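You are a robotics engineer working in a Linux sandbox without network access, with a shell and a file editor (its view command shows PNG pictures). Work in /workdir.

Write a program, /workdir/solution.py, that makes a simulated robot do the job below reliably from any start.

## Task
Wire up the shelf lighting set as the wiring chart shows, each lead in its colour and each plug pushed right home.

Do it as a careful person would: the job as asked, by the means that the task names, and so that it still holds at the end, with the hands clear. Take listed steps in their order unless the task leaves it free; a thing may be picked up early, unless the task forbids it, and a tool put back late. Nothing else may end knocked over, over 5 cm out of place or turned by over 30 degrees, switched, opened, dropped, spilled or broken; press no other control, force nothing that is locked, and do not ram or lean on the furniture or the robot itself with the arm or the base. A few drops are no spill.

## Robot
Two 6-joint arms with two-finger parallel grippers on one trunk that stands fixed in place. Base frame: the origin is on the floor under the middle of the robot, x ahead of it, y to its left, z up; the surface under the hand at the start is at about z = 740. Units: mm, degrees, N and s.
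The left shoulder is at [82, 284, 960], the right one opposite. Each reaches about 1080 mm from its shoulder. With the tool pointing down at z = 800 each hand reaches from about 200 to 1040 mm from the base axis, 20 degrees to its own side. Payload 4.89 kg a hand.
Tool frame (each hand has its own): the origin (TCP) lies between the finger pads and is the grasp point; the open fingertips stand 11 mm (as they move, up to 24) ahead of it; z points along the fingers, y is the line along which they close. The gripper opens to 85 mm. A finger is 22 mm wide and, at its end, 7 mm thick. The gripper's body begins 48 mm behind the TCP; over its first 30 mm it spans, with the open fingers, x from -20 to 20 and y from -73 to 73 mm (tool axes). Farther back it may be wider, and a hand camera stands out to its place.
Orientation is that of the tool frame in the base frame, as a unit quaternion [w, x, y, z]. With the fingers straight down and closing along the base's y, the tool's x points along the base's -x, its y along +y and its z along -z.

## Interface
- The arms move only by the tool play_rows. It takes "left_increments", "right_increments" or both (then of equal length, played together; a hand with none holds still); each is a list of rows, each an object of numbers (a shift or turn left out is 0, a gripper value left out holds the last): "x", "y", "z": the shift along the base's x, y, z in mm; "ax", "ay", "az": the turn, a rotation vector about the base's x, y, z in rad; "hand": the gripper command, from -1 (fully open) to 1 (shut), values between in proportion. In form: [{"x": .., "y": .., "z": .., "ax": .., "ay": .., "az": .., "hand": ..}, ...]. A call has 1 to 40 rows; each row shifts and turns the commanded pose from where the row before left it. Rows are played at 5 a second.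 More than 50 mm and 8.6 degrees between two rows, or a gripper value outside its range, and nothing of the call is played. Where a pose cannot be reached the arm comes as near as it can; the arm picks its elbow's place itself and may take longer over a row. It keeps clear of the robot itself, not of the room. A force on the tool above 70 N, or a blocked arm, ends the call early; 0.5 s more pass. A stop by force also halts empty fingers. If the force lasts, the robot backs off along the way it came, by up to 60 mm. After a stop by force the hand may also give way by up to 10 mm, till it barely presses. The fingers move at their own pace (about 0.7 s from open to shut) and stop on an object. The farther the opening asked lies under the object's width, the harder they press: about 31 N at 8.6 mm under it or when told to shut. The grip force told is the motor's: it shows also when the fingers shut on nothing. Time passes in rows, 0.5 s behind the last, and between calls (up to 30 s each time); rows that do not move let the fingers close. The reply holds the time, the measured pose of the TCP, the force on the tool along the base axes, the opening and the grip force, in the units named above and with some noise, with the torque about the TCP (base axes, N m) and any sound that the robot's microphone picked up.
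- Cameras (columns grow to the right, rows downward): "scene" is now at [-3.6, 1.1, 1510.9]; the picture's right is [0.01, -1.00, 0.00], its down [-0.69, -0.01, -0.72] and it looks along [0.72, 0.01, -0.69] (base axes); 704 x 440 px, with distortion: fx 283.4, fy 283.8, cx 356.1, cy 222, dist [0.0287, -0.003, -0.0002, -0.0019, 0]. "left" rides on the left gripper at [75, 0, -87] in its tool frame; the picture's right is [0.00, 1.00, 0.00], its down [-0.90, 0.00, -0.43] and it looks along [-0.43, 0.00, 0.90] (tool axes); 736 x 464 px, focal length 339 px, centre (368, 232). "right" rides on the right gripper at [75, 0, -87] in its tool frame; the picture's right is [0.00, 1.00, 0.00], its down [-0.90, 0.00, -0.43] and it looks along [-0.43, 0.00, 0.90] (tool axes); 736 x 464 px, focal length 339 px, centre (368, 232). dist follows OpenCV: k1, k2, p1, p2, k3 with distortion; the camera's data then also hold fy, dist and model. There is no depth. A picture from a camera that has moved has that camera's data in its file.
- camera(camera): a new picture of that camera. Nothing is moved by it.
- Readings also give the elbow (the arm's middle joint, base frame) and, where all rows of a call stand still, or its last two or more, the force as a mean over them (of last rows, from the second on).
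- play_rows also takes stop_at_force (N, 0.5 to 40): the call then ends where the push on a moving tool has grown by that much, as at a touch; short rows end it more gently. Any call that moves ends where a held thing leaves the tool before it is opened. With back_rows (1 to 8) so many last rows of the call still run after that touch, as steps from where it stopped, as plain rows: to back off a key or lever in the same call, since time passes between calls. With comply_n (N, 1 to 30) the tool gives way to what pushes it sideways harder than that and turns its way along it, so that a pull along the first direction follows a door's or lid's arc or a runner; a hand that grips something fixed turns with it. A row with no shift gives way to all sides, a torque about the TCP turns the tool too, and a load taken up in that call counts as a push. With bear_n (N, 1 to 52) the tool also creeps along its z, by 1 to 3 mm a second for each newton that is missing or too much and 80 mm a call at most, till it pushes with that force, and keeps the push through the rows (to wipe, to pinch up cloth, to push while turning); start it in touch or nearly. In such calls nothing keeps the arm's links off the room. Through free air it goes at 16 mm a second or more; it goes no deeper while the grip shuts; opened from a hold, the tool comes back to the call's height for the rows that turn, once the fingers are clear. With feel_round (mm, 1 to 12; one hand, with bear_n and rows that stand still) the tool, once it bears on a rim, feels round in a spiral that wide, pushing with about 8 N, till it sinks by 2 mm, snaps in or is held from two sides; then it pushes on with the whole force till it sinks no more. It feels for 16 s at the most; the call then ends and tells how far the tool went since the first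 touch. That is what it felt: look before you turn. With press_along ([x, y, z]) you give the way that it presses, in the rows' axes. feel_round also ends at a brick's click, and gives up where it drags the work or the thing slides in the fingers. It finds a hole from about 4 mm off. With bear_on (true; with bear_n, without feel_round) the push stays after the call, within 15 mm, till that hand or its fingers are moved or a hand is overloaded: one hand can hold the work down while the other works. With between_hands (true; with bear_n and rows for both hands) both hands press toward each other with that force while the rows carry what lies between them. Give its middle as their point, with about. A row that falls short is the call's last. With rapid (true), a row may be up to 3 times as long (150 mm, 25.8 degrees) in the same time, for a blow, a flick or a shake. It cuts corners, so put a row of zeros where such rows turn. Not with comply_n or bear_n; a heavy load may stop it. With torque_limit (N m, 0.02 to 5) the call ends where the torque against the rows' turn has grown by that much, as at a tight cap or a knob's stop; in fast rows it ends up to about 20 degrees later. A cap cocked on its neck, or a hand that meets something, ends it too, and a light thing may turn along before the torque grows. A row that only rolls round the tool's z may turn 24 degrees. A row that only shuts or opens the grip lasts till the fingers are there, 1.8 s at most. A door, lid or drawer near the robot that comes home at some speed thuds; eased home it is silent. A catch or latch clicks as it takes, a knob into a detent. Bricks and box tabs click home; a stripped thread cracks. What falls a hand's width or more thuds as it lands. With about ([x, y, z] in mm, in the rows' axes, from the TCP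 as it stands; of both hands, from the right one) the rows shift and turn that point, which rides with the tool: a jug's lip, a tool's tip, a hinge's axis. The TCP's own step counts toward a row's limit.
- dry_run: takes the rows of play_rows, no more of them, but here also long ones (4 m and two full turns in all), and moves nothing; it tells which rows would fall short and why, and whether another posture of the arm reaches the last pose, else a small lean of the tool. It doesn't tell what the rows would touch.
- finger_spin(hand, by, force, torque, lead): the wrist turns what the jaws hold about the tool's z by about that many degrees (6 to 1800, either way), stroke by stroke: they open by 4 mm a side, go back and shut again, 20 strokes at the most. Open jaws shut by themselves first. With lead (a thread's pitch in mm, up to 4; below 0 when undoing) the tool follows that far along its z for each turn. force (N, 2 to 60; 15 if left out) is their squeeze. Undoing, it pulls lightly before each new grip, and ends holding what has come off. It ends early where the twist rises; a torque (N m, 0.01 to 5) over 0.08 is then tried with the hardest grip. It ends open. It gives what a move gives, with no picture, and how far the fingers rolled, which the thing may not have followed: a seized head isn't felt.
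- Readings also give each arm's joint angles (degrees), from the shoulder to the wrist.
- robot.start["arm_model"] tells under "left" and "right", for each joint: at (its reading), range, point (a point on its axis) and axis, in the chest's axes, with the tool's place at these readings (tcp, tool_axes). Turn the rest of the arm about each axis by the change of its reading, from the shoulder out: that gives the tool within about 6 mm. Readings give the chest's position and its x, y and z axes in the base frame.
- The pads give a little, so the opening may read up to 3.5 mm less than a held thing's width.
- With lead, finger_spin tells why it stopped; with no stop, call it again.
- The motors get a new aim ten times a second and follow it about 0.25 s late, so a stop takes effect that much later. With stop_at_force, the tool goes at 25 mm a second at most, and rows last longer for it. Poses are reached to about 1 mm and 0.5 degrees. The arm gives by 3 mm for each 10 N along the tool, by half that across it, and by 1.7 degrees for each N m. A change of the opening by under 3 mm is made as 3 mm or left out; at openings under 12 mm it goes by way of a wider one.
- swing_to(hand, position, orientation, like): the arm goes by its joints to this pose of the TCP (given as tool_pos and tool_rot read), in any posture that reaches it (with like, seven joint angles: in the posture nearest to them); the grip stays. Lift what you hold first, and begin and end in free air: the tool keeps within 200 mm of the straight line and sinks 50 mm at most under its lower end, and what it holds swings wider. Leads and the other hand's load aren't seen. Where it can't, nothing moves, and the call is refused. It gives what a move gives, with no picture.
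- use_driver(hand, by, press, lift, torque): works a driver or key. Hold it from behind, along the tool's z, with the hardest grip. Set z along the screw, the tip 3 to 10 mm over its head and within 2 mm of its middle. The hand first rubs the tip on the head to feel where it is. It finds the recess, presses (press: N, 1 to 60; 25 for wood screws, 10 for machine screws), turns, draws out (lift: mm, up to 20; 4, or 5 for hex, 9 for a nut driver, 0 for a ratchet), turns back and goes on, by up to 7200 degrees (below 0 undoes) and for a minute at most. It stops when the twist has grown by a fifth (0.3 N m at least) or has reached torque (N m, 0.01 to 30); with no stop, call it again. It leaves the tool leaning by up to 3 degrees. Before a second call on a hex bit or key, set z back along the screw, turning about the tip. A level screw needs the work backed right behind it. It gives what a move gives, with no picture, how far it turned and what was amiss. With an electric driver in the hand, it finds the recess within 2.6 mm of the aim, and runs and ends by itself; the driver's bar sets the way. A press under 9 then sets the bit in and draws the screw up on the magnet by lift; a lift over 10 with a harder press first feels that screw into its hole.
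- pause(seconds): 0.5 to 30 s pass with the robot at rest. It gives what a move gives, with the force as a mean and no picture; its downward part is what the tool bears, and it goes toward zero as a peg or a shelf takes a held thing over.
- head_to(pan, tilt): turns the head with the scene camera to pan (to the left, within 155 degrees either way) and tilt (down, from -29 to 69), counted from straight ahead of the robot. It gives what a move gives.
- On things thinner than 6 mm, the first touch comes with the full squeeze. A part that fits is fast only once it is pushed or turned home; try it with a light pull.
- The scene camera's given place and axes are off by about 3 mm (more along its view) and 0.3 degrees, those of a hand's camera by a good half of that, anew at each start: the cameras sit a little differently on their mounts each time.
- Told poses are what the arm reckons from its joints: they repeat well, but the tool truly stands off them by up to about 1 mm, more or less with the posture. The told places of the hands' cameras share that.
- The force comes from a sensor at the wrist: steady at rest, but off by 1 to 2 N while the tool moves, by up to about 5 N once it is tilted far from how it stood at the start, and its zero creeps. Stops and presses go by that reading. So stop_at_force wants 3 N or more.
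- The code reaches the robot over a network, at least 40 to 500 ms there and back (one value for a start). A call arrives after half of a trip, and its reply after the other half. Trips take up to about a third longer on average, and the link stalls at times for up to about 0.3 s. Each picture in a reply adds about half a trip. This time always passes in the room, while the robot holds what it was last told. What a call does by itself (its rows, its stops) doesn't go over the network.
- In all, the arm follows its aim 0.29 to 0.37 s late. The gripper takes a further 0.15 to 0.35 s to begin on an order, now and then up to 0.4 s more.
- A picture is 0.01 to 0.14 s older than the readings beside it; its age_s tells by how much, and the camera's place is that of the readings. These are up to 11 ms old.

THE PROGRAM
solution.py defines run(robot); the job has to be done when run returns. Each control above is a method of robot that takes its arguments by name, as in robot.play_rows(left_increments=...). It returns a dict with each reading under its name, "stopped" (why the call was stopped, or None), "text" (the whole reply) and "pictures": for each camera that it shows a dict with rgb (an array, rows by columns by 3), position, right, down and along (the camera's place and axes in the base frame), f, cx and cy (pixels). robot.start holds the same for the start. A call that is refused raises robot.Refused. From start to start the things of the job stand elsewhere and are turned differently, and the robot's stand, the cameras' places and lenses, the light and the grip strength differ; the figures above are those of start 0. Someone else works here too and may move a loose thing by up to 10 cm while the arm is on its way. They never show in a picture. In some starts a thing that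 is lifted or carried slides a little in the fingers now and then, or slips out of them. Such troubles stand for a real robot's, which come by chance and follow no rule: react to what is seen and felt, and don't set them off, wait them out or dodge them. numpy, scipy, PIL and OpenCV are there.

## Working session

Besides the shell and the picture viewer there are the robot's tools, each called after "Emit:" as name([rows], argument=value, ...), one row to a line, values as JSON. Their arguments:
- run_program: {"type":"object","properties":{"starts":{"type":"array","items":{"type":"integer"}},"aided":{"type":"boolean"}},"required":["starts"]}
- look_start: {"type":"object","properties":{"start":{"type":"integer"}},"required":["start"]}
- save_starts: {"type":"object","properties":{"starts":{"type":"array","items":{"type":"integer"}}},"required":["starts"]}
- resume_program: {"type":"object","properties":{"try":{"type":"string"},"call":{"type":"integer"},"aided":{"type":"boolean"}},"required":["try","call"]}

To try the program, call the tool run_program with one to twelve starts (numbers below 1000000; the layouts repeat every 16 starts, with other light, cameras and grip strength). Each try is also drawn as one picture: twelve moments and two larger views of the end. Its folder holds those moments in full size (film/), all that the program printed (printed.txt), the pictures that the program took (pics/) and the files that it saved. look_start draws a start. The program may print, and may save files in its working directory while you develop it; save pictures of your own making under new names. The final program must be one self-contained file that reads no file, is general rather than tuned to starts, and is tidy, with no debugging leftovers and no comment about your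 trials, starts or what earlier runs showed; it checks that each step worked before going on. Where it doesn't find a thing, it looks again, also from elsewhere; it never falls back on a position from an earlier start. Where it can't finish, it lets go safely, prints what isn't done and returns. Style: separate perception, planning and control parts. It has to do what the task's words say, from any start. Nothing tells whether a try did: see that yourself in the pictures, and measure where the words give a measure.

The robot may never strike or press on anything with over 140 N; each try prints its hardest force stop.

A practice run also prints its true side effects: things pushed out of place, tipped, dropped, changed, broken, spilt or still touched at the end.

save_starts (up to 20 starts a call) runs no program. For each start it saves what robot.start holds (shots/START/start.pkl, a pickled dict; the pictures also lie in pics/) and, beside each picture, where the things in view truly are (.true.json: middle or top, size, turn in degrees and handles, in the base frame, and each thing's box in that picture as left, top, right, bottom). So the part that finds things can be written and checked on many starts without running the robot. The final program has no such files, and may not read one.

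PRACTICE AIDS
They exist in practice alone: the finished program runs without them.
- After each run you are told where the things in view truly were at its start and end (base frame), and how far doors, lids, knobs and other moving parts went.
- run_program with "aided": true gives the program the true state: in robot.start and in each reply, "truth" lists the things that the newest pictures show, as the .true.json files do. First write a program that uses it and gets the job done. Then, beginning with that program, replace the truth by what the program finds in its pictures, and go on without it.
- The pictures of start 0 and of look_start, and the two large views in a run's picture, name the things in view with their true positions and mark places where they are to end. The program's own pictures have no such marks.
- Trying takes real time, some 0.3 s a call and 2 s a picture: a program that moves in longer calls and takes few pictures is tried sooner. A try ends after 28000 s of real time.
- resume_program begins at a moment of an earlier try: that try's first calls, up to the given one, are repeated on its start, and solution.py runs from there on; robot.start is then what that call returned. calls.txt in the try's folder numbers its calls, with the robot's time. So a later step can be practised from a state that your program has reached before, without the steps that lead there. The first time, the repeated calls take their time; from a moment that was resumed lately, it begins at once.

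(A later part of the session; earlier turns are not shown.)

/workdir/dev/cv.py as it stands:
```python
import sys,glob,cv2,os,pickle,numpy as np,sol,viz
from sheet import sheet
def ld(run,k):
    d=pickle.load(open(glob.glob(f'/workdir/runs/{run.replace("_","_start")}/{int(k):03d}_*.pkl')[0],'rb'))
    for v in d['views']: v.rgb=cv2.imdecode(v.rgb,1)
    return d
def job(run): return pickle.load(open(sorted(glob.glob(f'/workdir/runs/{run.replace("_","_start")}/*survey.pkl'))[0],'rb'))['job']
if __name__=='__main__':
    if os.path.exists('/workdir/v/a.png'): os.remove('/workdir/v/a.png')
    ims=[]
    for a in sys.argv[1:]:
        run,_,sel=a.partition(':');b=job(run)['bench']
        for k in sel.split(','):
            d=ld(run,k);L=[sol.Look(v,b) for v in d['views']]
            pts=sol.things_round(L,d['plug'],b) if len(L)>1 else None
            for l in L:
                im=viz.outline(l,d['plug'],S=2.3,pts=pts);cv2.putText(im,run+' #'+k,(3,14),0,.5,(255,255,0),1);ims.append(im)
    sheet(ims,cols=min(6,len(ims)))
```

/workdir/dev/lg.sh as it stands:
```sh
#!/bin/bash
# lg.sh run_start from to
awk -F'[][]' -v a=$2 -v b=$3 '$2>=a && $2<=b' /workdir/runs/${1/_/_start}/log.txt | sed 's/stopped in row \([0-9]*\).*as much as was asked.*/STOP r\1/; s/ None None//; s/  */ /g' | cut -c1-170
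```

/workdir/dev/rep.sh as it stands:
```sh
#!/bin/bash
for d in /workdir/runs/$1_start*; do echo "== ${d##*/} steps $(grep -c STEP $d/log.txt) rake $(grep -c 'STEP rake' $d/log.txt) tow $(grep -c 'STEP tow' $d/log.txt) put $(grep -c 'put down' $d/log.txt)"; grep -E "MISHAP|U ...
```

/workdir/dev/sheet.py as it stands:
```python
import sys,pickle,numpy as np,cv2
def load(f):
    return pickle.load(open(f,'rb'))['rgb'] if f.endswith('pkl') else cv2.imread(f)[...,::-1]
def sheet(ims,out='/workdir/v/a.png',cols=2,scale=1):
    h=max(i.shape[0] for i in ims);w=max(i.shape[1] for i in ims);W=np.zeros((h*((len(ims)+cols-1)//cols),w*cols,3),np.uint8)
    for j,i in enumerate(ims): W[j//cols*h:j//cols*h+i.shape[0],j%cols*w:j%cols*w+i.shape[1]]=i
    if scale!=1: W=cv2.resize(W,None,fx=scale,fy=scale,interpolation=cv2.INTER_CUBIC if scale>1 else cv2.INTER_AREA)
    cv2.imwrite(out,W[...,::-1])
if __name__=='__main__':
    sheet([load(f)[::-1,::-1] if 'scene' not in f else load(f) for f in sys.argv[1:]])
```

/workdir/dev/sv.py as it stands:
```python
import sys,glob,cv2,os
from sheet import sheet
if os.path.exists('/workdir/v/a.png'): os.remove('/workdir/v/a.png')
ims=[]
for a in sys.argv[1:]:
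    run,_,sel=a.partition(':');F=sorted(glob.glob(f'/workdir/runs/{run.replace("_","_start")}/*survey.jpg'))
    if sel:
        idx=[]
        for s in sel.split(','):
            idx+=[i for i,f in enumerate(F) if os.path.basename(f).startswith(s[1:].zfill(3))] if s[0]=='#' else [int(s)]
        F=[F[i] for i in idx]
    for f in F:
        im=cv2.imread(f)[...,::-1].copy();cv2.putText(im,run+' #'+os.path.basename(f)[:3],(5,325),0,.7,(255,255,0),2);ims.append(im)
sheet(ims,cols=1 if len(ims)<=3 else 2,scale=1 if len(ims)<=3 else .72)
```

View /workdir/v/a.png

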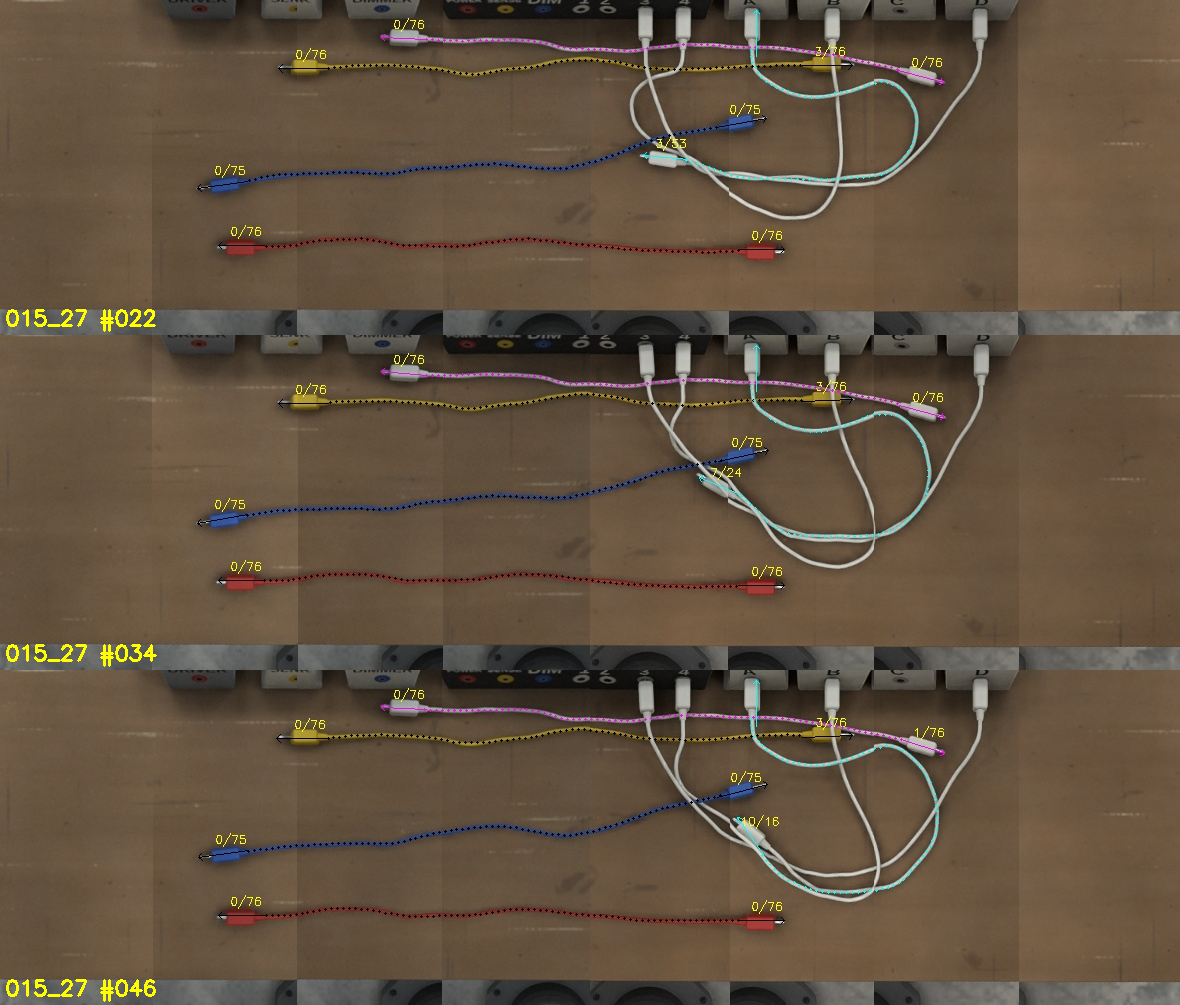

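Emit:
run_program(starts=[17,18,19,20,21,22,24,25], aided=true)

```text
start 17: the program ran to its end; ended at 1340 s after 774 calls; force stops 0; side effects: none; picture: runs/016_start17/film.png
truly, at the start (base frame, mm): red lead middle [636.0, 61.0, 743.0]; red plug middle [645.0, 322.0, 746.0], turned -2.0 degrees; red plug middle [626.0, -200.0, 746.0], turned 178.0 degrees; yellow lead middle [751.0, 142.0, 743.0]; yellow plug middle [776.0, 402.0, 746.0], turned -7.0 degrees; yellow plug middle [738.0, -114.0, 746.0], turned -169.0 degrees; blue lead middle [823.0, 150.0, 743.0]; blue plug middle [863.0, 410.0, 746.0], turned -9.0 degrees; blue plug middle [784.0, -111.0, 746.0], turned 171.0 degrees; white lead middle [757.0, -9.0, 744.0]; white plug middle [752.0, 252.0, 748.0], turned 3.0 degrees; white plug middle [751.0, -270.0, 746.0], turned -180.0 degrees; white lead middle [711.0, -46.0, 743.0]; white plug middle [703.0, 215.0, 746.0], turned 2.0 degrees; white plug middle [718.0, -307.0, 746.0], turned -178.0 degrees; white lead middle [774.0, -114.0, 743.0]
truly, at the end (base frame, mm): red lead middle [757.0, 242.0, 750.0]; red plug middle [881.0, 375.0, 764.0], turned -90.0 degrees; red plug middle [881.0, 105.0, 764.0], turned -90.0 degrees; yellow lead middle [758.0, 193.0, 749.0]; yellow plug middle [883.0, 285.0, 764.0], turned -90.0 degrees; yellow plug middle [883.0, 70.0, 764.0], turned -90.0 degrees; blue lead middle [755.0, 140.0, 748.0]; blue plug middle [883.0, 195.0, 764.0], turned -90.0 degrees; blue plug middle [883.0, 35.0, 764.0], turned -90.0 degrees; white lead middle [781.0, -156.0, 747.0]; white plug middle [881.0, 0.0, 764.0], turned -90.0 degrees; white plug middle [881.0, -328.0, 764.0], turned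 -90.0 degrees; white lead middle [747.0, -96.0, 751.0]; white plug middle [881.0, -35.0, 764.0], turned -90.0 degrees; white plug middle [881.0, -180.0, 764.0], turned -90.0 degrees; white lead middle [791.0, -110.0, 753.0]
done 7, not done 0

start 18: the program ran to its end; ended at 1896 s after 1200 calls; force stops 0; side effects: none; picture: runs/016_start18/film.png
truly, at the start (base frame, mm): red lead middle [681.0, -34.0, 744.0]; red plug middle [717.0, 217.0, 746.0], turned -3.0 degrees; red plug middle [664.0, -290.0, 746.0], turned 168.0 degrees; yellow lead middle [856.0, -38.0, 743.0]; yellow plug middle [843.0, 223.0, 746.0], turned 2.0 degrees; yellow plug middle [869.0, -299.0, 746.0], turned -176.0 degrees; blue lead middle [856.0, 82.0, 743.0]; blue plug middle [862.0, 344.0, 746.0], turned 0.0 degrees; blue plug middle [849.0, -179.0, 748.0], turned -174.0 degrees; white lead middle [652.0, -140.0, 743.0]; white plug middle [657.0, 121.0, 746.0], turned -1.0 degrees; white plug middle [647.0, -401.0, 746.0], turned 179.0 degrees; white lead middle [683.0, -117.0, 743.0]; white plug middle [696.0, 138.0, 747.0], turned -19.0 degrees; white plug middle [694.0, -371.0, 746.0], turned 166.0 degrees; white lead middle [791.0, -218.0, 743.0]
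truly, at the end (base frame, mm): red lead middle [759.0, 193.0, 748.0]; red plug middle [881.0, 325.0, 764.0], turned -90.0 degrees; red plug middle [881.0, 55.0, 764.0], turned -90.0 degrees; yellow lead middle [816.0, 174.0, 753.0]; yellow plug middle [883.0, 235.0, 764.0], turned -90.0 degrees; yellow plug middle [883.0, 20.0, 764.0], turned 82.0 degrees; blue lead middle [813.0, 149.0, 753.0]; blue plug middle [883.0, 145.0, 764.0], turned -90.0 degrees; blue plug middle [883.0, -15.0, 764.0], turned -85.0 degrees; white lead middle [769.0, -218.0, 752.0]; white plug middle [881.0, -50.0, 764.0], turned -90.0 degrees; white plug middle [881.0, -378.0, 764.0], turned -90.0 degrees; white lead middle [747.0, -162.0, 749.0]; white plug middle [881.0, -85.0, 764.0], turned -90.0 degrees; white plug middle [881.0, -230.0, 764.0], turned -90.0 degrees; white lead middle [749.0, -218.0, 749.0]
done 7, not done 0

start 19: the program ran to its end; ended at 1848 s after 983 calls; force stops 0; side effects: none; picture: runs/016_start19/film.png
truly, at the start (base frame, mm): red lead middle [678.0, 207.0, 743.0]; red plug middle [693.0, 466.0, 746.0], turned -3.0 degrees; red plug middle [670.0, -53.0, 746.0], turned 178.0 degrees; yellow lead middle [682.0, 120.0, 744.0]; yellow plug middle [685.0, 382.0, 749.0], turned -4.0 degrees; yellow plug middle [678.0, -143.0, 748.0], turned 179.0 degrees; blue lead middle [821.0, 208.0, 743.0]; blue plug middle [762.0, 464.0, 746.0], turned 12.0 degrees; blue plug middle [880.0, -46.0, 746.0], turned 179.0 degrees; white lead middle [650.0, 43.0, 743.0]; white plug middle [643.0, 304.0, 746.0], turned 2.0 degrees; white plug middle [656.0, -218.0, 746.0], turned -178.0 degrees; white lead middle [693.0, -28.0, 743.0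]; white plug middle [711.0, 232.0, 746.0], turned -6.0 degrees; white plug middle [685.0, -289.0, 746.0], turned -178.0 degrees; white lead middle [795.0, 96.0, 743.0]
truly, at the end (base frame, mm): red lead middle [758.0, 294.0, 750.0]; red plug middle [881.0, 425.0, 764.0], turned -90.0 degrees; red plug middle [881.0, 155.0, 764.0], turned -90.0 degrees; yellow lead middle [756.0, 223.0, 750.0]; yellow plug middle [883.0, 335.0, 764.0], turned -90.0 degrees; yellow plug middle [883.0, 120.0, 764.0], turned -90.0 degrees; blue lead middle [759.0, 198.0, 751.0]; blue plug middle [883.0, 245.0, 764.0], turned -90.0 degrees; blue plug middle [883.0, 85.0, 764.0], turned -78.0 degrees; white lead middle [765.0, -2.0, 750.0]; white plug middle [881.0, 15.0, 764.0], turned -90.0 degrees; white plug middle [881.0, -130.0, 764.0], turned -90.0 degrees; white lead middle [772.0, -181.0, 749.0]; white plug middle [881.0, -20.0, 764.0], turned -90.0 degrees; white plug middle [881.0, -352.0, 764.0], turned -90.0 degrees; white lead middle [774.0, -98.0, 751.0]
done 7, not done 0

start 20: the program ran to its end; ended at 1335 s after 805 calls; force stops 0; side effects: none; picture: runs/016_start20/film.png
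truly, at the start (base frame, mm): red lead middle [686.0, 151.0, 743.0]; red plug middle [696.0, 412.0, 746.0], turned -3.0 degrees; red plug middle [677.0, -111.0, 746.0], turned 177.0 degrees; yellow lead middle [797.0, 127.0, 743.0]; yellow plug middle [845.0, 384.0, 746.0], turned 1.0 degrees; yellow plug middle [738.0, -128.0, 746.0], turned 175.0 degrees; blue lead middle [833.0, 142.0, 743.0]; blue plug middle [794.0, 402.0, 746.0], turned 9.0 degrees; blue plug middle [878.0, -117.0, 746.0], turned -176.0 degrees; white lead middle [642.0, -73.0, 743.0]; white plug middle [654.0, 188.0, 746.0], turned -3.0 degrees; white plug middle [630.0, -334.0, 746.0], turned 177.0 degrees; white lead middle [740.0, 16.0, 745.0]; white plug middle [703.0, 273.0, 746.0], turned 12.0 degrees; white plug middle [813.0, -230.0, 748.0], turned -148.0 degrees; white lead middle [822.0, -91.0, 743.0]
truly, at the end (base frame, mm): red lead middle [758.0, 291.0, 751.0]; red plug middle [881.0, 425.0, 764.0], turned -90.0 degrees; red plug middle [881.0, 155.0, 764.0], turned -90.0 degrees; yellow lead middle [762.0, 249.0, 750.0]; yellow plug middle [883.0, 335.0, 764.0], turned -90.0 degrees; yellow plug middle [883.0, 120.0, 764.0], turned -90.0 degrees; blue lead middle [770.0, 202.0, 758.0]; blue plug middle [884.0, 245.0, 764.0], turned -90.0 degrees; blue plug middle [883.0, 85.0, 764.0], turned -90.0 degrees; white lead middle [772.0, -182.0, 749.0]; white plug middle [881.0, -20.0, 764.0], turned -90.0 degrees; white plug middle [881.0, -352.0, 764.0], turned -90.0 degrees; white lead middle [773.0, -103.0, 751.0]; white plug middle [881.0, 50.0, 764.0], turned -90.0 degrees; white plug middle [881.0, -278.0, 764.0], turned -90.0 degrees; white lead middle [753.0, -120.0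, 747.0]
done 7, not done 0

start 21: the program ran to its end; ended at 1424 s after 824 calls; force stops 0; side effects: none; picture: runs/016_start21/film.png
truly, at the start (base frame, mm): red lead middle [685.0, -21.0, 743.0]; red plug middle [705.0, 237.0, 746.0], turned -1.0 degrees; red plug middle [678.0, -280.0, 748.0], turned -172.0 degrees; yellow lead middle [757.0, 97.0, 743.0]; yellow plug middle [787.0, 358.0, 746.0], turned -8.0 degrees; yellow plug middle [733.0, -165.0, 749.0], turned 174.0 degrees; blue lead middle [823.0, 30.0, 745.0]; blue plug middle [858.0, 288.0, 746.0], turned 179.0 degrees; blue plug middle [807.0, -224.0, 746.0], turned 19.0 degrees; white lead middle [682.0, -3.0, 743.0]; white plug middle [643.0, 251.0, 746.0], turned -2.0 degrees; white plug middle [740.0, -257.0, 746.0], turned -169.0 degrees; white lead middle [709.0, -192.0, 744.0]; white plug middle [716.0, 58.0, 747.0], turned 22.0 degrees; white plug middle [680.0, -448.0, 746.0], turned 176.0 degrees; white lead middle [817.0, -36.0, 743.0]
truly, at the end (base frame, mm): red lead middle [758.0, 193.0, 750.0]; red plug middle [881.0, 325.0, 764.0], turned -90.0 degrees; red plug middle [881.0, 55.0, 764.0], turned -90.0 degrees; yellow lead middle [762.0, 154.0, 749.0]; yellow plug middle [883.0, 235.0, 764.0], turned -90.0 degrees; yellow plug middle [883.0, 20.0, 764.0], turned -90.0 degrees; blue lead middle [768.0, 109.0, 753.0]; blue plug middle [883.0, 145.0, 764.0], turned 90.0 degrees; blue plug middle [883.0, -15.0, 764.0], turned -90.0 degrees; white lead middle [769.0, -215.0, 751.0]; white plug middle [881.0, -50.0, 764.0], turned -90.0 degrees; white plug middle [881.0, -378.0, 764.0], turned -90.0 degrees; white lead middle [753.0, -140.0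, 748.0]; white plug middle [881.0, -85.0, 764.0], turned -90.0 degrees; white plug middle [881.0, -230.0, 764.0], turned -90.0 degrees; white lead middle [782.0, -172.0, 750.0]
done 7, not done 0

start 22: the program ran to its end; ended at 1300 s after 755 calls; force stops 0; side effects: none; picture: runs/016_start22/film.png
truly, at the start (base frame, mm): red lead middle [682.0, 58.0, 743.0]; red plug middle [691.0, 319.0, 746.0], turned -2.0 degrees; red plug middle [672.0, -203.0, 746.0], turned 178.0 degrees; yellow lead middle [772.0, 97.0, 743.0]; yellow plug middle [809.0, 358.0, 746.0], turned -12.0 degrees; yellow plug middle [739.0, -165.0, 746.0], turned 173.0 degrees; blue lead middle [792.0, -29.0, 743.0]; blue plug middle [800.0, 233.0, 746.0], turned 3.0 degrees; blue plug middle [784.0, -292.0, 746.0], turned 178.0 degrees; white lead middle [651.0, -109.0, 743.0]; white plug middle [655.0, 153.0, 746.0], turned -1.0 degrees; white plug middle [647.0, -370.0, 746.0], turned 179.0 degrees; white lead middle [716.0, -105.0, 743.0]; white plug middle [715.0, 156.0, 746.0], turned 0.0 degrees; white plug middle [716.0, -366.0, 746.0], turned -180.0 degrees; white lead middle [768.0, -165.0, 743.0]
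truly, at the end (base frame, mm): red lead middle [759.0, 197.0, 751.0]; red plug middle [881.0, 325.0, 764.0], turned 173.0 degrees; red plug middle [881.0, 55.0, 764.0], turned -90.0 degrees; yellow lead middle [790.0, 182.0, 750.0]; yellow plug middle [883.0, 235.0, 764.0], turned -90.0 degrees; yellow plug middle [883.0, 20.0, 764.0], turned -90.0 degrees; blue lead middle [763.0, 110.0, 751.0]; blue plug middle [883.0, 145.0, 764.0], turned -90.0 degrees; blue plug middle [883.0, -15.0, 764.0], turned -92.0 degrees; white lead middle [768.0, -217.0, 750.0]; white plug middle [881.0, -50.0, 764.0], turned -90.0 degrees; white plug middle [881.0, -378.0, 764.0], turned -90.0 degrees; white lead middle [787.0, -96.0, 748.0]; white plug middle [881.0, -85.0, 764.0], turned -91.0 degrees; white plug middle [881.0, -230.0, 764.0], turned -90.0 degrees; white lead middle [780.0, -165.0, 752.0]
done 7, not done 0

start 24: the program ran to its end; ended at 1565 s after 846 calls; force stops 0; side effects: none; picture: runs/016_start24/film.png
truly, at the start (base frame, mm): red lead middle [773.0, 192.0, 743.0]; red plug middle [767.0, 451.0, 746.0], turned -1.0 degrees; red plug middle [782.0, -68.0, 746.0], turned -179.0 degrees; yellow lead middle [747.0, 85.0, 743.0]; yellow plug middle [754.0, 348.0, 746.0], turned -3.0 degrees; yellow plug middle [751.0, -178.0, 746.0], turned 180.0 degrees; blue lead middle [760.0, 109.0, 744.0]; blue plug middle [810.0, 360.0, 746.0], turned -12.0 degrees; blue plug middle [681.0, -134.0, 746.0], turned 168.0 degrees; white lead middle [653.0, 14.0, 743.0]; white plug middle [640.0, 275.0, 746.0], turned 3.0 degrees; white plug middle [667.0, -247.0, 746.0], turned -177.0 degrees; white lead middle [723.0, -51.0, 743.0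]; white plug middle [712.0, 205.0, 746.0], turned -11.0 degrees; white plug middle [722.0, -310.0, 746.0], turned -176.0 degrees; white lead middle [766.0, -92.0, 743.0]
truly, at the end (base frame, mm): red lead middle [758.0, 295.0, 750.0]; red plug middle [881.0, 425.0, 764.0], turned -90.0 degrees; red plug middle [881.0, 155.0, 764.0], turned -90.0 degrees; yellow lead middle [761.0, 251.0, 748.0]; yellow plug middle [883.0, 335.0, 764.0], turned -90.0 degrees; yellow plug middle [883.0, 120.0, 764.0], turned -90.0 degrees; blue lead middle [775.0, 174.0, 753.0]; blue plug middle [883.0, 245.0, 764.0], turned -90.0 degrees; blue plug middle [883.0, 85.0, 764.0], turned -90.0 degrees; white lead middle [769.0, -116.0, 752.0]; white plug middle [881.0, 50.0, 764.0], turned -90.0 degrees; white plug middle [881.0, -278.0, 764.0], turned -90.0 degrees; white lead middle [776.0, 8.0, 751.0]; white plug middle [881.0, 15.0, 764.0], turned -90.0 degrees; white plug middle [881.0, -130.0, 764.0], turned -90.0 degrees; white lead middle [814.0, -142.0, 751.0]
done 7, not done 0

start 25: the program ran to its end; ended at 1386 s after 784 calls; force stops 0; side effects: none; picture: runs/016_start25/film.png
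truly, at the start (base frame, mm): red lead middle [709.0, 219.0, 743.0]; red plug middle [733.0, 478.0, 746.0], turned -5.0 degrees; red plug middle [684.0, -41.0, 746.0], turned 175.0 degrees; yellow lead middle [784.0, 100.0, 744.0]; yellow plug middle [720.0, 355.0, 750.0], turned 18.0 degrees; yellow plug middle [825.0, -159.0, 746.0], turned -176.0 degrees; blue lead middle [783.0, 52.0, 743.0]; blue plug middle [779.0, 310.0, 746.0], turned 18.0 degrees; blue plug middle [788.0, -208.0, 746.0], turned -179.0 degrees; white lead middle [643.0, 11.0, 743.0]; white plug middle [655.0, 272.0, 746.0], turned -3.0 degrees; white plug middle [631.0, -250.0, 746.0], turned 177.0 degrees; white lead middle [712.0, -82.0, 743.0]; white plug middle [718.0, 179.0, 748.0], turned -3.0 degrees; white plug middle [709.0, -343.0, 746.0], turned 179.0 degrees; white lead middle [838.0, 14.0, 743.0]
truly, at the end (base frame, mm): red lead middle [758.0, 293.0, 750.0]; red plug middle [881.0, 425.0, 764.0], turned -90.0 degrees; red plug middle [881.0, 155.0, 764.0], turned -90.0 degrees; yellow lead middle [775.0, 276.0, 754.0]; yellow plug middle [883.0, 335.0, 764.0], turned -90.0 degrees; yellow plug middle [883.0, 120.0, 764.0], turned -75.0 degrees; blue lead middle [770.0, 218.0, 751.0]; blue plug middle [883.0, 245.0, 764.0], turned -90.0 degrees; blue plug middle [883.0, 85.0, 764.0], turned -42.0 degrees; white lead middle [774.0, -102.0, 750.0]; white plug middle [881.0, 50.0, 764.0], turned -90.0 degrees; white plug middle [881.0, -278.0, 764.0], turned -90.0 degrees; white lead middle [755.0, -28.0, 750.0]; white plug middle [881.0, 15.0, 764.0], turned -90.0 degrees; white plug middle [881.0, -130.0, 764.0], turned -90.0 degrees; white lead middle [777.0, -168.0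, 749.0]
done 7, not done 0
```

```bash
cd /workdir/dev; ./rep.sh 016; cat dbg.py | head -120
```

```text
== 016_start17 steps 17 rake 2 tow 0 put 0
[498] MISHAP the fingers didn't shut on the plug alone 
TRUE OUT [ 2.3  2.4  2.1  1.2  1.6  1.5  0.8  0.7  nan  0.4  0.2  nan -0.4  nan]
PAIRS right 2
TRUE OUT [ 2.3  2.4  2.1  1.2  1.6  1.5  0.8  0.7  nan  0.4  0.2  nan -0.4  nan]
PAIRS right 2
== 016_start18 steps 35 rake 1 tow 6 put 2
[454] STOPPED stopped in row 1 (left hand): the held thing left the tool; the commanded pose is now the measured one 
[457] STOPPED stopped in row 7 (left hand): the held thing left the tool; the commanded pose is now the measured one 
[459] MISHAP the cord is caught 
[460] HEARD pop 
[471] UNSEATED? DIMMER 0.0 
[538] MISHAP the plug slipped out of the fingers 
[598] MISHAP there is no room for the fingers 
[622] MISHAP the cord was caught or slipped 
[641] MISHAP there is no room for the fingers 
[665] MISHAP the cord was caught or slipped 
[684] MISHAP there is no room for the fingers 
[708] MISHAP the cord was caught or slipped 
[727] MISHAP there is no room for the fingers 
[746] MISHAP there is no room for the fingers 
[765] MISHAP there is no room for the fingers 
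[866] MISHAP there is no room for the fingers 
[886] MISHAP the fingers didn't shut on the cord alone 
[905] MISHAP there is no room for the fingers 
[924] MISHAP there is no room for the fingers 
[943] MISHAP there is no room for the fingers 
[962] MISHAP there is no room for the fingers 
[980] MISHAP the cord doesn't lie free where it was seen 
[1004] MISHAP the cord was caught or slipped 
TRUE OUT [1.1 1.5 1.4 0.9 1.3 2.3 0.8 0.7 nan nan 0.6 nan 0.4 nan]
PAIRS right 2
TRUE OUT [1.1 1.5 1.4 0.9 1.3 1.3 0.8 0.7 nan nan 0.6 nan 0.4 nan]
PAIRS right 2
== 016_start19 steps 26 rake 2 tow 4 put 1
[108] MISHAP there is no room for the fingers 
[544] MISHAP there is no room for the fingers 
[586] MISHAP there is no room for the fingers 
[609] MISHAP the cord was caught or slipped 
[628] MISHAP there is no room for the fingers 
[685] MISHAP the plug has slid in the fingers 
[686] HEARD thud 
[796] MISHAP the fingers met something beside the plug 
TRUE OUT [0.6 1.1 1.2 0.7 0.2 1.2 nan 0.7 0.8 nan 0.8 nan nan 0.9]
PAIRS right 2
TRUE OUT [0.6 1.1 1.2 0.7 1.2 1.2 nan 0.7 0.8 nan 0.8 nan nan 0.9]
PAIRS right 2
== 016_start20 steps 17 rake 1 tow 1 put 0
[91] MISHAP there is no room for the fingers 
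[628] UNSEATED? SENSE 4.592164897798981 
TRUE OUT [-1.4 -0.6 -0.3 -0.6  0.1  0.2 -0.2  nan  0.   nan  nan  nan  0.8  1.1]
PAIRS right 2
[791] UNSEATED? SENSE 4.546915011832035 
TRUE OUT [-1.4 -0.6 -1.3 -0.6  0.1  0.2 -0.2  nan  0.   nan  nan  nan  0.8  1.1]
PAIRS right 2
== 016_start21 steps 19 rake 1 tow 1 put 1
[67] MISHAP the plug has slid in the fingers 
[207] MISHAP there is no room for the fingers 
[226] MISHAP there is no room for the fingers 
TRUE OUT [1.8 2.2 2.1 1.4 1.9 1.8 1.3 1.2 nan nan 1.  nan 0.8 nan]
PAIRS right 2
TRUE OUT [1.8 2.2 2.1 1.4 1.9 1.8 1.3 1.2 nan nan 1.  nan 0.8 nan]
PAIRS right 2
== 016_start22 steps 16 rake 1 tow 0 put 1
[446] MISHAP the plug has slid in the fingers 
TRUE OUT [-0.3  0.1  0.1 -0.5  0.   0.  -0.5 -0.5  nan  nan -0.6  nan -0.6  nan]
PAIRS right 2
TRUE OUT [-0.3  0.1  0.1 -0.5  0.   0.  -0.5 -0.5  nan  nan -0.6  nan -0.6  nan]
PAIRS right 2
== 016_start24 steps 19 rake 1 tow 1 put 2
[396] MISHAP there is no room for the fingers 
[539] MISHAP the plug has slid in the fingers 
[646] MISHAP the plug has slid in the fingers 
TRUE OUT [ 0.4  0.9  0.8  0.2  0.7  0.7  0.1  0.1  nan  nan  0.   nan -0.1  nan]
PAIRS right 2
TRUE OUT [ 0.4  0.9  0.8  0.2  0.7  0.7  0.1  0.1  nan  nan  0.   nan -0.1  nan]
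PAIRS right 2
== 016_start25 steps 18 rake 2 tow 1 put 0
[109] MISHAP there is no room for the fingers 
TRUE OUT [0.1 0.6 0.7 0.2 0.7 0.7 0.2 0.2 nan nan 0.2 nan 0.2 nan]
PAIRS right 2
TRUE OUT [0.1 0.6 0.7 0.2 0.7 0.7 0.2 0.2 nan nan 0.2 nan 0.2 nan]
PAIRS right 2
"""development only: logging to log.txt and pictures"""
import numpy as np,cv2,pickle,os,sys,time
np.set_printoptions(precision=1,suppress=True,linewidth=250)
TRUTH=[];N=[0];CALLS=[0];F=open('log.txt','w') if os.path.basename(os.getcwd())!='dev' else sys.stdout
def fmt(a):
    if type(a).__name__=='Plug': return '%s%s h%.0f p%.0f r%.0f'%(a.colour,a.centre,a.heading,a.pitch,a.roll)
    if type(a).__name__=='Grasp': return 'open %.1f cost %.1f z %.1f'%(a.opening,a.cost,a.pose.point[2])
    return str(a)[:260]
def small(v):
    import copy
    v=copy.copy(v);v.rgb=cv2.imencode('.jpg',v.rgb,[1,97,cv2.IMWRITE_JPEG_SAMPLING_FACTOR,cv2.IMWRITE_JPEG_SAMPLING_FACTOR_444])[1];return v
def log(*a,looks=None,plug=None,bench_map=None,leads=None,job=None,**kw):
    import viz
    if a[0]=='': return
    tag=''
    if job is not None and TRUTH and len(job.seated)>7 and not any(p[0].colour=='white' for p in job.unfinished()):
        S=job.bench.row.sockets;nm=lambda c:min(S,key=lambda s:abs(s.point[1]-c[1])).name
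        got={tuple(sorted((nm(T[i+1]['centre']),nm(T[i+2]['centre'])))) for T in TRUTH[-8:] for i in range(len(T)-2) if [t['name'] for t in T[i:i+3]]==['white lead','white plug','white plug']}
        want={tuple(sorted(s.name for s in p)) for p in job.pairs if p[0].colour=='white'}
        if not job.unfinished():
            dx={nm(t['centre']):(round(job.bench.row.gap(np.array(t['centre']))-(11.5 if t['name'][0] in 'yb' else 14),1)) for T in TRUTH[-8:] for t in T if t['name'].endswith('plug')}
            print('TRUE OUT',np.array([dx.get(s.name,np.nan) for s in S]),file=F)
        if not job.unfinished(): print('PAIRS','right %d'%len(got) if got<=want else 'WRONG %s'%got,file=F)
    if looks is not None or bench_map is not None:
        N[0]+=1;tag='%03d_%s'%(N[0],a[0].strip().split()[0])
        if looks is not None:
            pickle.dump(dict(views=[small(l.view) for l in looks],plug=plug,**kw),open(tag+'.pkl','wb'))
        else:
            cv2.imwrite(tag+'.jpg',viz.draw(bench_map,leads)[...,::-1])
            st={k:v for k,v in job.__dict__.items() if k not in('rig','skills')}
            pickle.dump(dict(views=[small(l.view) for l in bench_map.looks],leads=leads,job=st,mounts=job.rig.mounts,mount_axes=job.rig.mount_axes,call=CALLS[0]),open(tag+'.pkl','wb'))
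    print('[%d]'%CALLS[0],*map(fmt,a),tag[:3] and '#'+tag[:3],file=F,flush=True)
class Counted:
    def __init__(s,r,start=None): s.r=r;s.start=start or r.start;s.Refused=r.Refused
    def __getattr__(s,k):
        def f(**kw):
            CALLS[0]+=1;r=getattr(s.r,k)(**kw)
            if k=='camera' and r.get('truth'): TRUTH.append(r['truth'])
            if r.get('heard') and 'snap' not in str(r['heard']): log('HEARD',r['heard'])
            for l in r['text'].splitlines():
                if 'out of reach' in l or 'short by' in l or 'blocked' in l: log('TEXT',l)
            if r.get('stopped') and 'as much as was asked' not in r['stopped']: log('STOPPED',r['stopped'])
            return r
        return f
def guarded(f):
    import io,contextlib,traceback
    out=io.StringIO()
    try:
        with contextlib.redirect_stdout(out): f()
    except Exception as e:
        F.write('CRASH '+traceback.format_exc());print('CRASH',repr(e))
    F.write(out.getvalue());F.flush();t=out.getvalue()
    print('done %d, not done %d'%(t.count('Done:'),t.count('Not done')))
```

```bash
cd /workdir/dev; ./lg.sh 016_18 400 560 | grep -v " push"; python sv.py 016_18:#48,#52,#57,#63
```

```text
[403] inspect blue[833.6 -13.1 747.3] h-92 p-0 r5 quality 0.87 #039
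[403] grasp left tilt 13 open 17.5 cost 13.1 z 771.4 True None 
[408] pregrasp [-2.3 0.4 -0.1] quality 0.85 #040
[410] gripped 13.2 22.3 [ 0.7 -0. -0.3] 
[411] carried [835.9 25.1 774.2] [-0.2 -1.1 -0.1] 13.2 23.1 
[412] carried [805. -14.9 822. ] [ 0.5 0. -0.1] 13.2 22.9 
[413] carried [848. -15.4 787.1] [ 0.2 -0.8 0. ] 13.2 22.5 
[417] held [1. 0. 0.] pitch 3 sharp 0.74 #041
[417] socket [0. 1.3 0. ] 
[439] survey [('r', 2, 76), ('y', 2, 13)] #042
[439] STEP plug yellow[804.7 205.1 746.5] h58 p0 r0 SENSOR 
[446] inspect yellow[801.2 202.3 745.8] h58 p1 r-5 quality 0.76 #043
[446] grasp left tilt 14 open 17.3 cost 37.5 z 770.7 True yellow[765.7 556.1 740. ] h90 p0 r0 
[451] pregrasp [-0.2 0.1 0. ] quality 0.63 #044
[453] gripped 13.7 22.6 [-0.1 0.1 0.3] 
[454] STOPPED stopped in row 1 (left hand): the held thing left the tool; the commanded pose is now the measured one 
[454] carried [794.6 192.3 773.8] [ 0.3 -0.9 -0.8] 13.7 22.6 None stopped in row 1 (left hand): the held thing left the tool; the commanded pose is now the measured one 
[455] carried [795.8 197. 822.7] [ 2.3 -3.1 -2.1] 13.7 22.7 None STOP r8
[455] put down yellow[813.2 250.3 746.5] h58 p0 r0 
[456] carried [800.1 205.1 823.3] [ 3.8 -4.4 -3.2] 13.7 23.0 None STOP r5
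[457] STOPPED stopped in row 7 (left hand): the held thing left the tool; the commanded pose is now the measured one 
[459] MISHAP the cord is caught 
[460] HEARD pop 
[471] UNSEATED? DIMMER 0.0 
[474] survey [('r', 2, 76), ('y', 2, 75), ('b', 2, 75)] #045
[474] STEP plug blue[868.7 298.1 746.5] h0 p0 r0 DIMMER 
[480] inspect blue[867.8 297.7 746.7] h-2 p1 r1 quality 0.88 #046
[480] grasp left tilt 14 open 22.1 cost 0.0 z 768.2 True None 
[485] pregrasp [-0.9 0.5 0. ] quality 1.00 #047
[487] gripped 13.2 22.7 [ 0.7 -0.1 0.5] 
[488] carried [803.9 147.1 819.5] [-0.1 -0.5 -0.4] 12.8 23.3 
[489] carried [846.9 146.1 786.4] [ 0.1 -0.6 0.4] 12.8 23.1 
[491] held [0. 0. 0.] pitch -3 sharp 0.63 #048
[491] socket [-0. -0. -0.8] 
[513] survey [('r', 2, 76), ('y', 2, 75)] #049
[513] STEP plug yellow[784.7 235.1 746.5] h85 p0 r0 SENSOR 
[520] inspect yellow[786.1 238. 746. ] h86 p0 r2 quality 0.74 #050
[520] grasp left tilt 30 open 16.9 cost 46.0 z 771.1 True yellow[765.7 576.1 740. ] h90 p0 r0 
[525] pregrasp [-0.1 0.1 -0.1] quality 0.91 #051
[527] gripped 12.8 23.2 [-0.6 -0.6 -0.2] 
[528] carried [782.2 187.4 773.8] [-0.3 0.2 -1.6] 12.8 22.4 
[529] carried [780.9 244.5 823.1] [ 0.5 -0.7 -1.5] 13.2 22.8 None STOP r8
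[530] carried [788. 237. 822.4] [-0.6 -1.3 0.3] 13.2 22.7 
[531] carried [833.5 236.4 788.7] [ 0. -1.2 0.3] 13.2 23.0 
[535] held [-1.5 0. -3. ] pitch -18 sharp 0.64 #052
[535] put down yellow[766. 284.2 746.5] h80 p0 r0 
[536] carried [768.3 256.5 824. ] [-0.4 0.1 -1. ] 0.0 18.7 None STOP r18
[538] MISHAP the plug slipped out of the fingers 
[550] survey [('r', 2, 76), ('y', 2, 24)] #053
[550] STEP plug yellow[748.7 271.1 746.5] h75 p0 r0 SENSOR 
[557] inspect yellow[748.2 271.3 747.3] h75 p0 r-12 quality 0.86 #054
[557] grasp left tilt 13 open 18.6 cost 4.4 z 771.5 True yellow[765.7 566.1 740. ] h90 p0 r0 
```

```bash
cd /workdir/dev; ./lg.sh 016_19 660 720 | grep -v " push"; cat sv.py
```

```text
[662] survey [('r', 2, 99), ('y', 2, 74)] #063
[662] STEP plug yellow[655.7 470.6 746.5] h-80 p0 r0 SENSE 
[669] inspect yellow[657.6 470.5 747.9] h-81 p-1 r58 quality 0.88 #064
[669] grasp left tilt 12 open 26.6 cost 0.0 z 769.2 True None 
[674] pregrasp [-0.1 -0.5 0.1] quality 0.94 #065
[676] gripped 17.9 22.7 [ 0.7 -0.3 -0.5] 
[677] carried [802.3 121. 818.6] [0.4 0.3 0.1] 17.9 22.6 
[678] carried [846.6 119.9 785. ] [0.8 0.2 0.8] 17.9 23.0 
[681] held [-0.5 0. 0. ] pitch 18 sharp 0.61 #066
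[681] put down yellow[789.7 156. 746.5] h-80 p0 r0 
[682] carried [787.4 164. 818.5] [-0.1 -0.5 0.1] 17.6 22.4 
[685] MISHAP the plug has slid in the fingers 
[686] HEARD thud 
[697] survey [('r', 2, 99), ('y', 2, 76)] #067
[697] STEP plug yellow[756.7 119.6 746.5] h-40 p0 r0 SENSE 
[704] inspect yellow[758.9 119. 747.1] h-40 p1 r-11 quality 0.72 #068
[704] grasp left tilt 20 open 18.4 cost 8.2 z 771.7 True None 
[709] pregrasp [ 0.3 -0.3 0. ] quality 0.92 #069
[711] gripped 14.0 22.8 [0.5 0.7 1. ] 
[712] carried [727.8 145.1 775.4] [ 0.9 -0.5 0.2] 14.0 22.7 
[713] carried [801. 119.7 823.6] [ 0.7 -0.5 0.5] 14.0 22.7 
[714] carried [844.1 120.5 790.1] [ 0.7 -0.2 0.4] 14.0 22.8 
[718] held [0. 0. 0.] pitch 0 sharp 0.73 #070
[718] socket [ 0. -0.4 -0.4] 
import sys,glob,cv2,os
from sheet import sheet
if os.path.exists('/workdir/v/a.png'): os.remove('/workdir/v/a.png')
ims=[]
for a in sys.argv[1:]:
    run,_,sel=a.partition(':');F=sorted(glob.glob(f'/workdir/runs/{run.replace("_","_start")}/*survey.jpg'))
    if sel:
        idx=[]
        for s in sel.split(','):
            idx+=[i for i,f in enumerate(F) if os.path.basename(f).startswith(s[1:].zfill(3))] if s[0]=='#' else [int(s)]
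        F=[F[i] for i in idx]
    for f in F:
        im=cv2.imread(f)[...,::-1].copy();cv2.putText(im,run+' #'+os.path.basename(f)[:3],(5,325),0,.7,(255,255,0),2);ims.append(im)
sheet(ims,cols=1 if len(ims)<=3 else 2,scale=1 if len(ims)<=3 else .72)
```

```bash
cd /workdir/dev; sed -n '680,690p' ../runs/016_start19/calls.txt | cut -c1-250; ls ../runs/016_start19 | head -20;  ./lg.sh 016_18 557 1060 | grep -E "STEP|MISH|survey|grasp |tow" | cut -c1-110
```

```text
680 1310.4 s play_rows
681 1310.6 s camera
682 1317.9 s play_rows
683 1321.3 s play_rows
684 1322.8 s play_rows
685 1324.8 s play_rows
686 1330.6 s play_rows
687 1330.8 s camera
688 1331.2 s camera
689 1333.0 s play_rows
690 1333.3 s camera
001_survey.jpg
001_survey.pkl
002_survey.jpg
002_survey.pkl
003_inspect.pkl
004_pregrasp.pkl
005_held.pkl
006_survey.jpg
006_survey.pkl
007_survey.jpg
007_survey.pkl
008_inspect.pkl
009_survey.jpg
009_survey.pkl
010_cord.pkl
011_survey.jpg
011_survey.pkl
012_inspect.pkl
013_pregrasp.pkl
014_held.pkl
[557] grasp left tilt 13 open 18.6 cost 4.4 z 771.5 True yellow[765.7 566.1 740. ] h90 p0 r0 
[562] pregrasp [-0.5 0.3 0.1] quality 1.00 #055
[591] survey [('r', 2, 76), ('y', 2, 42)] #057
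[591] STEP plug yellow[825.7 49.1 746.5] h-72 p0 r0 SENSE 
[598] MISHAP there is no room for the fingers 
[610] survey [('r', 2, 76), ('y', 2, 42)] #059
[610] STEP tow yellow[825.7 49.1 746.5] h-72 p0 r0 
[620] towed [793.8 126.5 794.4] 3.1 None STOP r14
[622] MISHAP the cord was caught or slipped 
[634] survey [('r', 2, 76), ('y', 2, 42)] #061
[634] STEP plug yellow[825.7 56.1 746.5] h-72 p0 r0 SENSE 
[641] MISHAP there is no room for the fingers 
[653] survey [('r', 2, 76), ('y', 2, 42)] #063
[653] STEP tow yellow[825.7 57.1 746.5] h-72 p0 r0 
[663] towed [842.4 229.1 777.7] 3.1 None STOP r6
[665] MISHAP the cord was caught or slipped 
[677] survey [('r', 2, 76), ('y', 2, 42)] #065
[677] STEP plug yellow[823.7 55.1 746.5] h-72 p0 r0 SENSE 
[684] MISHAP there is no room for the fingers 
[696] survey [('r', 2, 76), ('y', 2, 42)] #067
[696] STEP tow yellow[823.7 55.1 746.5] h-72 p0 r0 
[706] towed [797.6 158.9 785.5] 4.0 None STOP r11
[708] MISHAP the cord was caught or slipped 
[720] survey [('r', 2, 76), ('y', 2, 42)] #069
[720] STEP plug yellow[827.7 65.1 746.5] h-65 p0 r0 SENSE 
[727] MISHAP there is no room for the fingers 
[739] survey [('r', 2, 76), ('y', 2, 42)] #071
[739] STEP plug yellow[827.7 65.1 746.5] h-65 p0 r0 SENSE 
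[746] MISHAP there is no room for the fingers 
[758] survey [('r', 2, 76), ('y', 2, 42)] #073
[758] STEP plug yellow[827.7 65.1 746.5] h-65 p0 r0 SENSE 
[765] MISHAP there is no room for the fingers 
[777] survey [('r', 2, 76), ('y', 2, 42)] #075
[777] STEP plug red[718.7 220.1 746.5] h82 p0 r0 DRIVER 
[784] grasp left tilt 13 open 22.1 cost 0.0 z 767.9 True red[695.7 536.4 740. ] h90 p0 r0 
[788] pregrasp [-0.7 -0.2 -0. ] quality 0.97 #077
[818] survey [('r', 2, 75), ('y', 2, 42)] #079
[818] STEP plug red[673.7 13.1 746.5] h-78 p0 r0 POWER 
[825] grasp left tilt 13 open 22.3 cost 0.0 z 767.9 True None 
[829] pregrasp [-0.2 0.2 -0. ] quality 0.95 #081
[859] survey [('y', 2, 42)] #083
[859] STEP plug yellow[827.7 67.1 746.5] h-65 p0 r0 SENSE 
[866] MISHAP there is no room for the fingers 
[878] survey [('y', 2, 42)] #085
[878] STEP tow yellow[827.7 65.1 746.5] h-65 p0 r0 
[886] MISHAP the fingers didn't shut on the cord alone 
[898] survey [('y', 2, 42)] #087
[898] STEP plug yellow[822.7 63.1 746.5] h-70 p0 r0 SENSE 
[905] MISHAP there is no room for the fingers 
[917] survey [('y', 2, 42)] #089
[917] STEP plug yellow[822.7 63.1 746.5] h-70 p0 r0 SENSE 
[924] MISHAP there is no room for the fingers 
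[936] survey [('y', 2, 42)] #091
[936] STEP plug yellow[822.7 63.1 746.5] h-70 p0 r0 SENSE 
[943] MISHAP there is no room for the fingers 
[955] survey [('y', 2, 42)] #093
[955] STEP plug yellow[822.7 64.1 746.5] h-72 p0 r0 SENSE 
[962] MISHAP there is no room for the fingers 
[974] survey [('y', 2, 42)] #095
[974] STEP tow yellow[822.7 63.1 746.5] h-72 p0 r0 
[980] MISHAP the cord doesn't lie free where it was seen 
[992] survey [('y', 2, 42)] #097
[992] STEP tow yellow[822.7 64.1 746.5] h-70 p0 r0 
[1002] towed [797.3 130.8 789.2] 3.1 None STOP r12
[1004] MISHAP the cord was caught or slipped 
[1016] survey [('y', 2, 42)] #099
[1016] STEP plug yellow[821.7 66.1 746.5] h-65 p0 r0 SENSE 
[1023] grasp left tilt 26 open 17.4 cost 83.4 z 771.2 True None 
[1026] pregrasp [-0.5 0.1 -0.1] quality 0.83 #101
[1058] survey [] #103
```

```bash
cd /workdir/dev; python sv.py 016_18:#42,#45,#49,#57,#69,#99; cp ../v/a.png ../v/b.png; python cv.py 016_18:43,58,70,100
```

```text
(no output)
```

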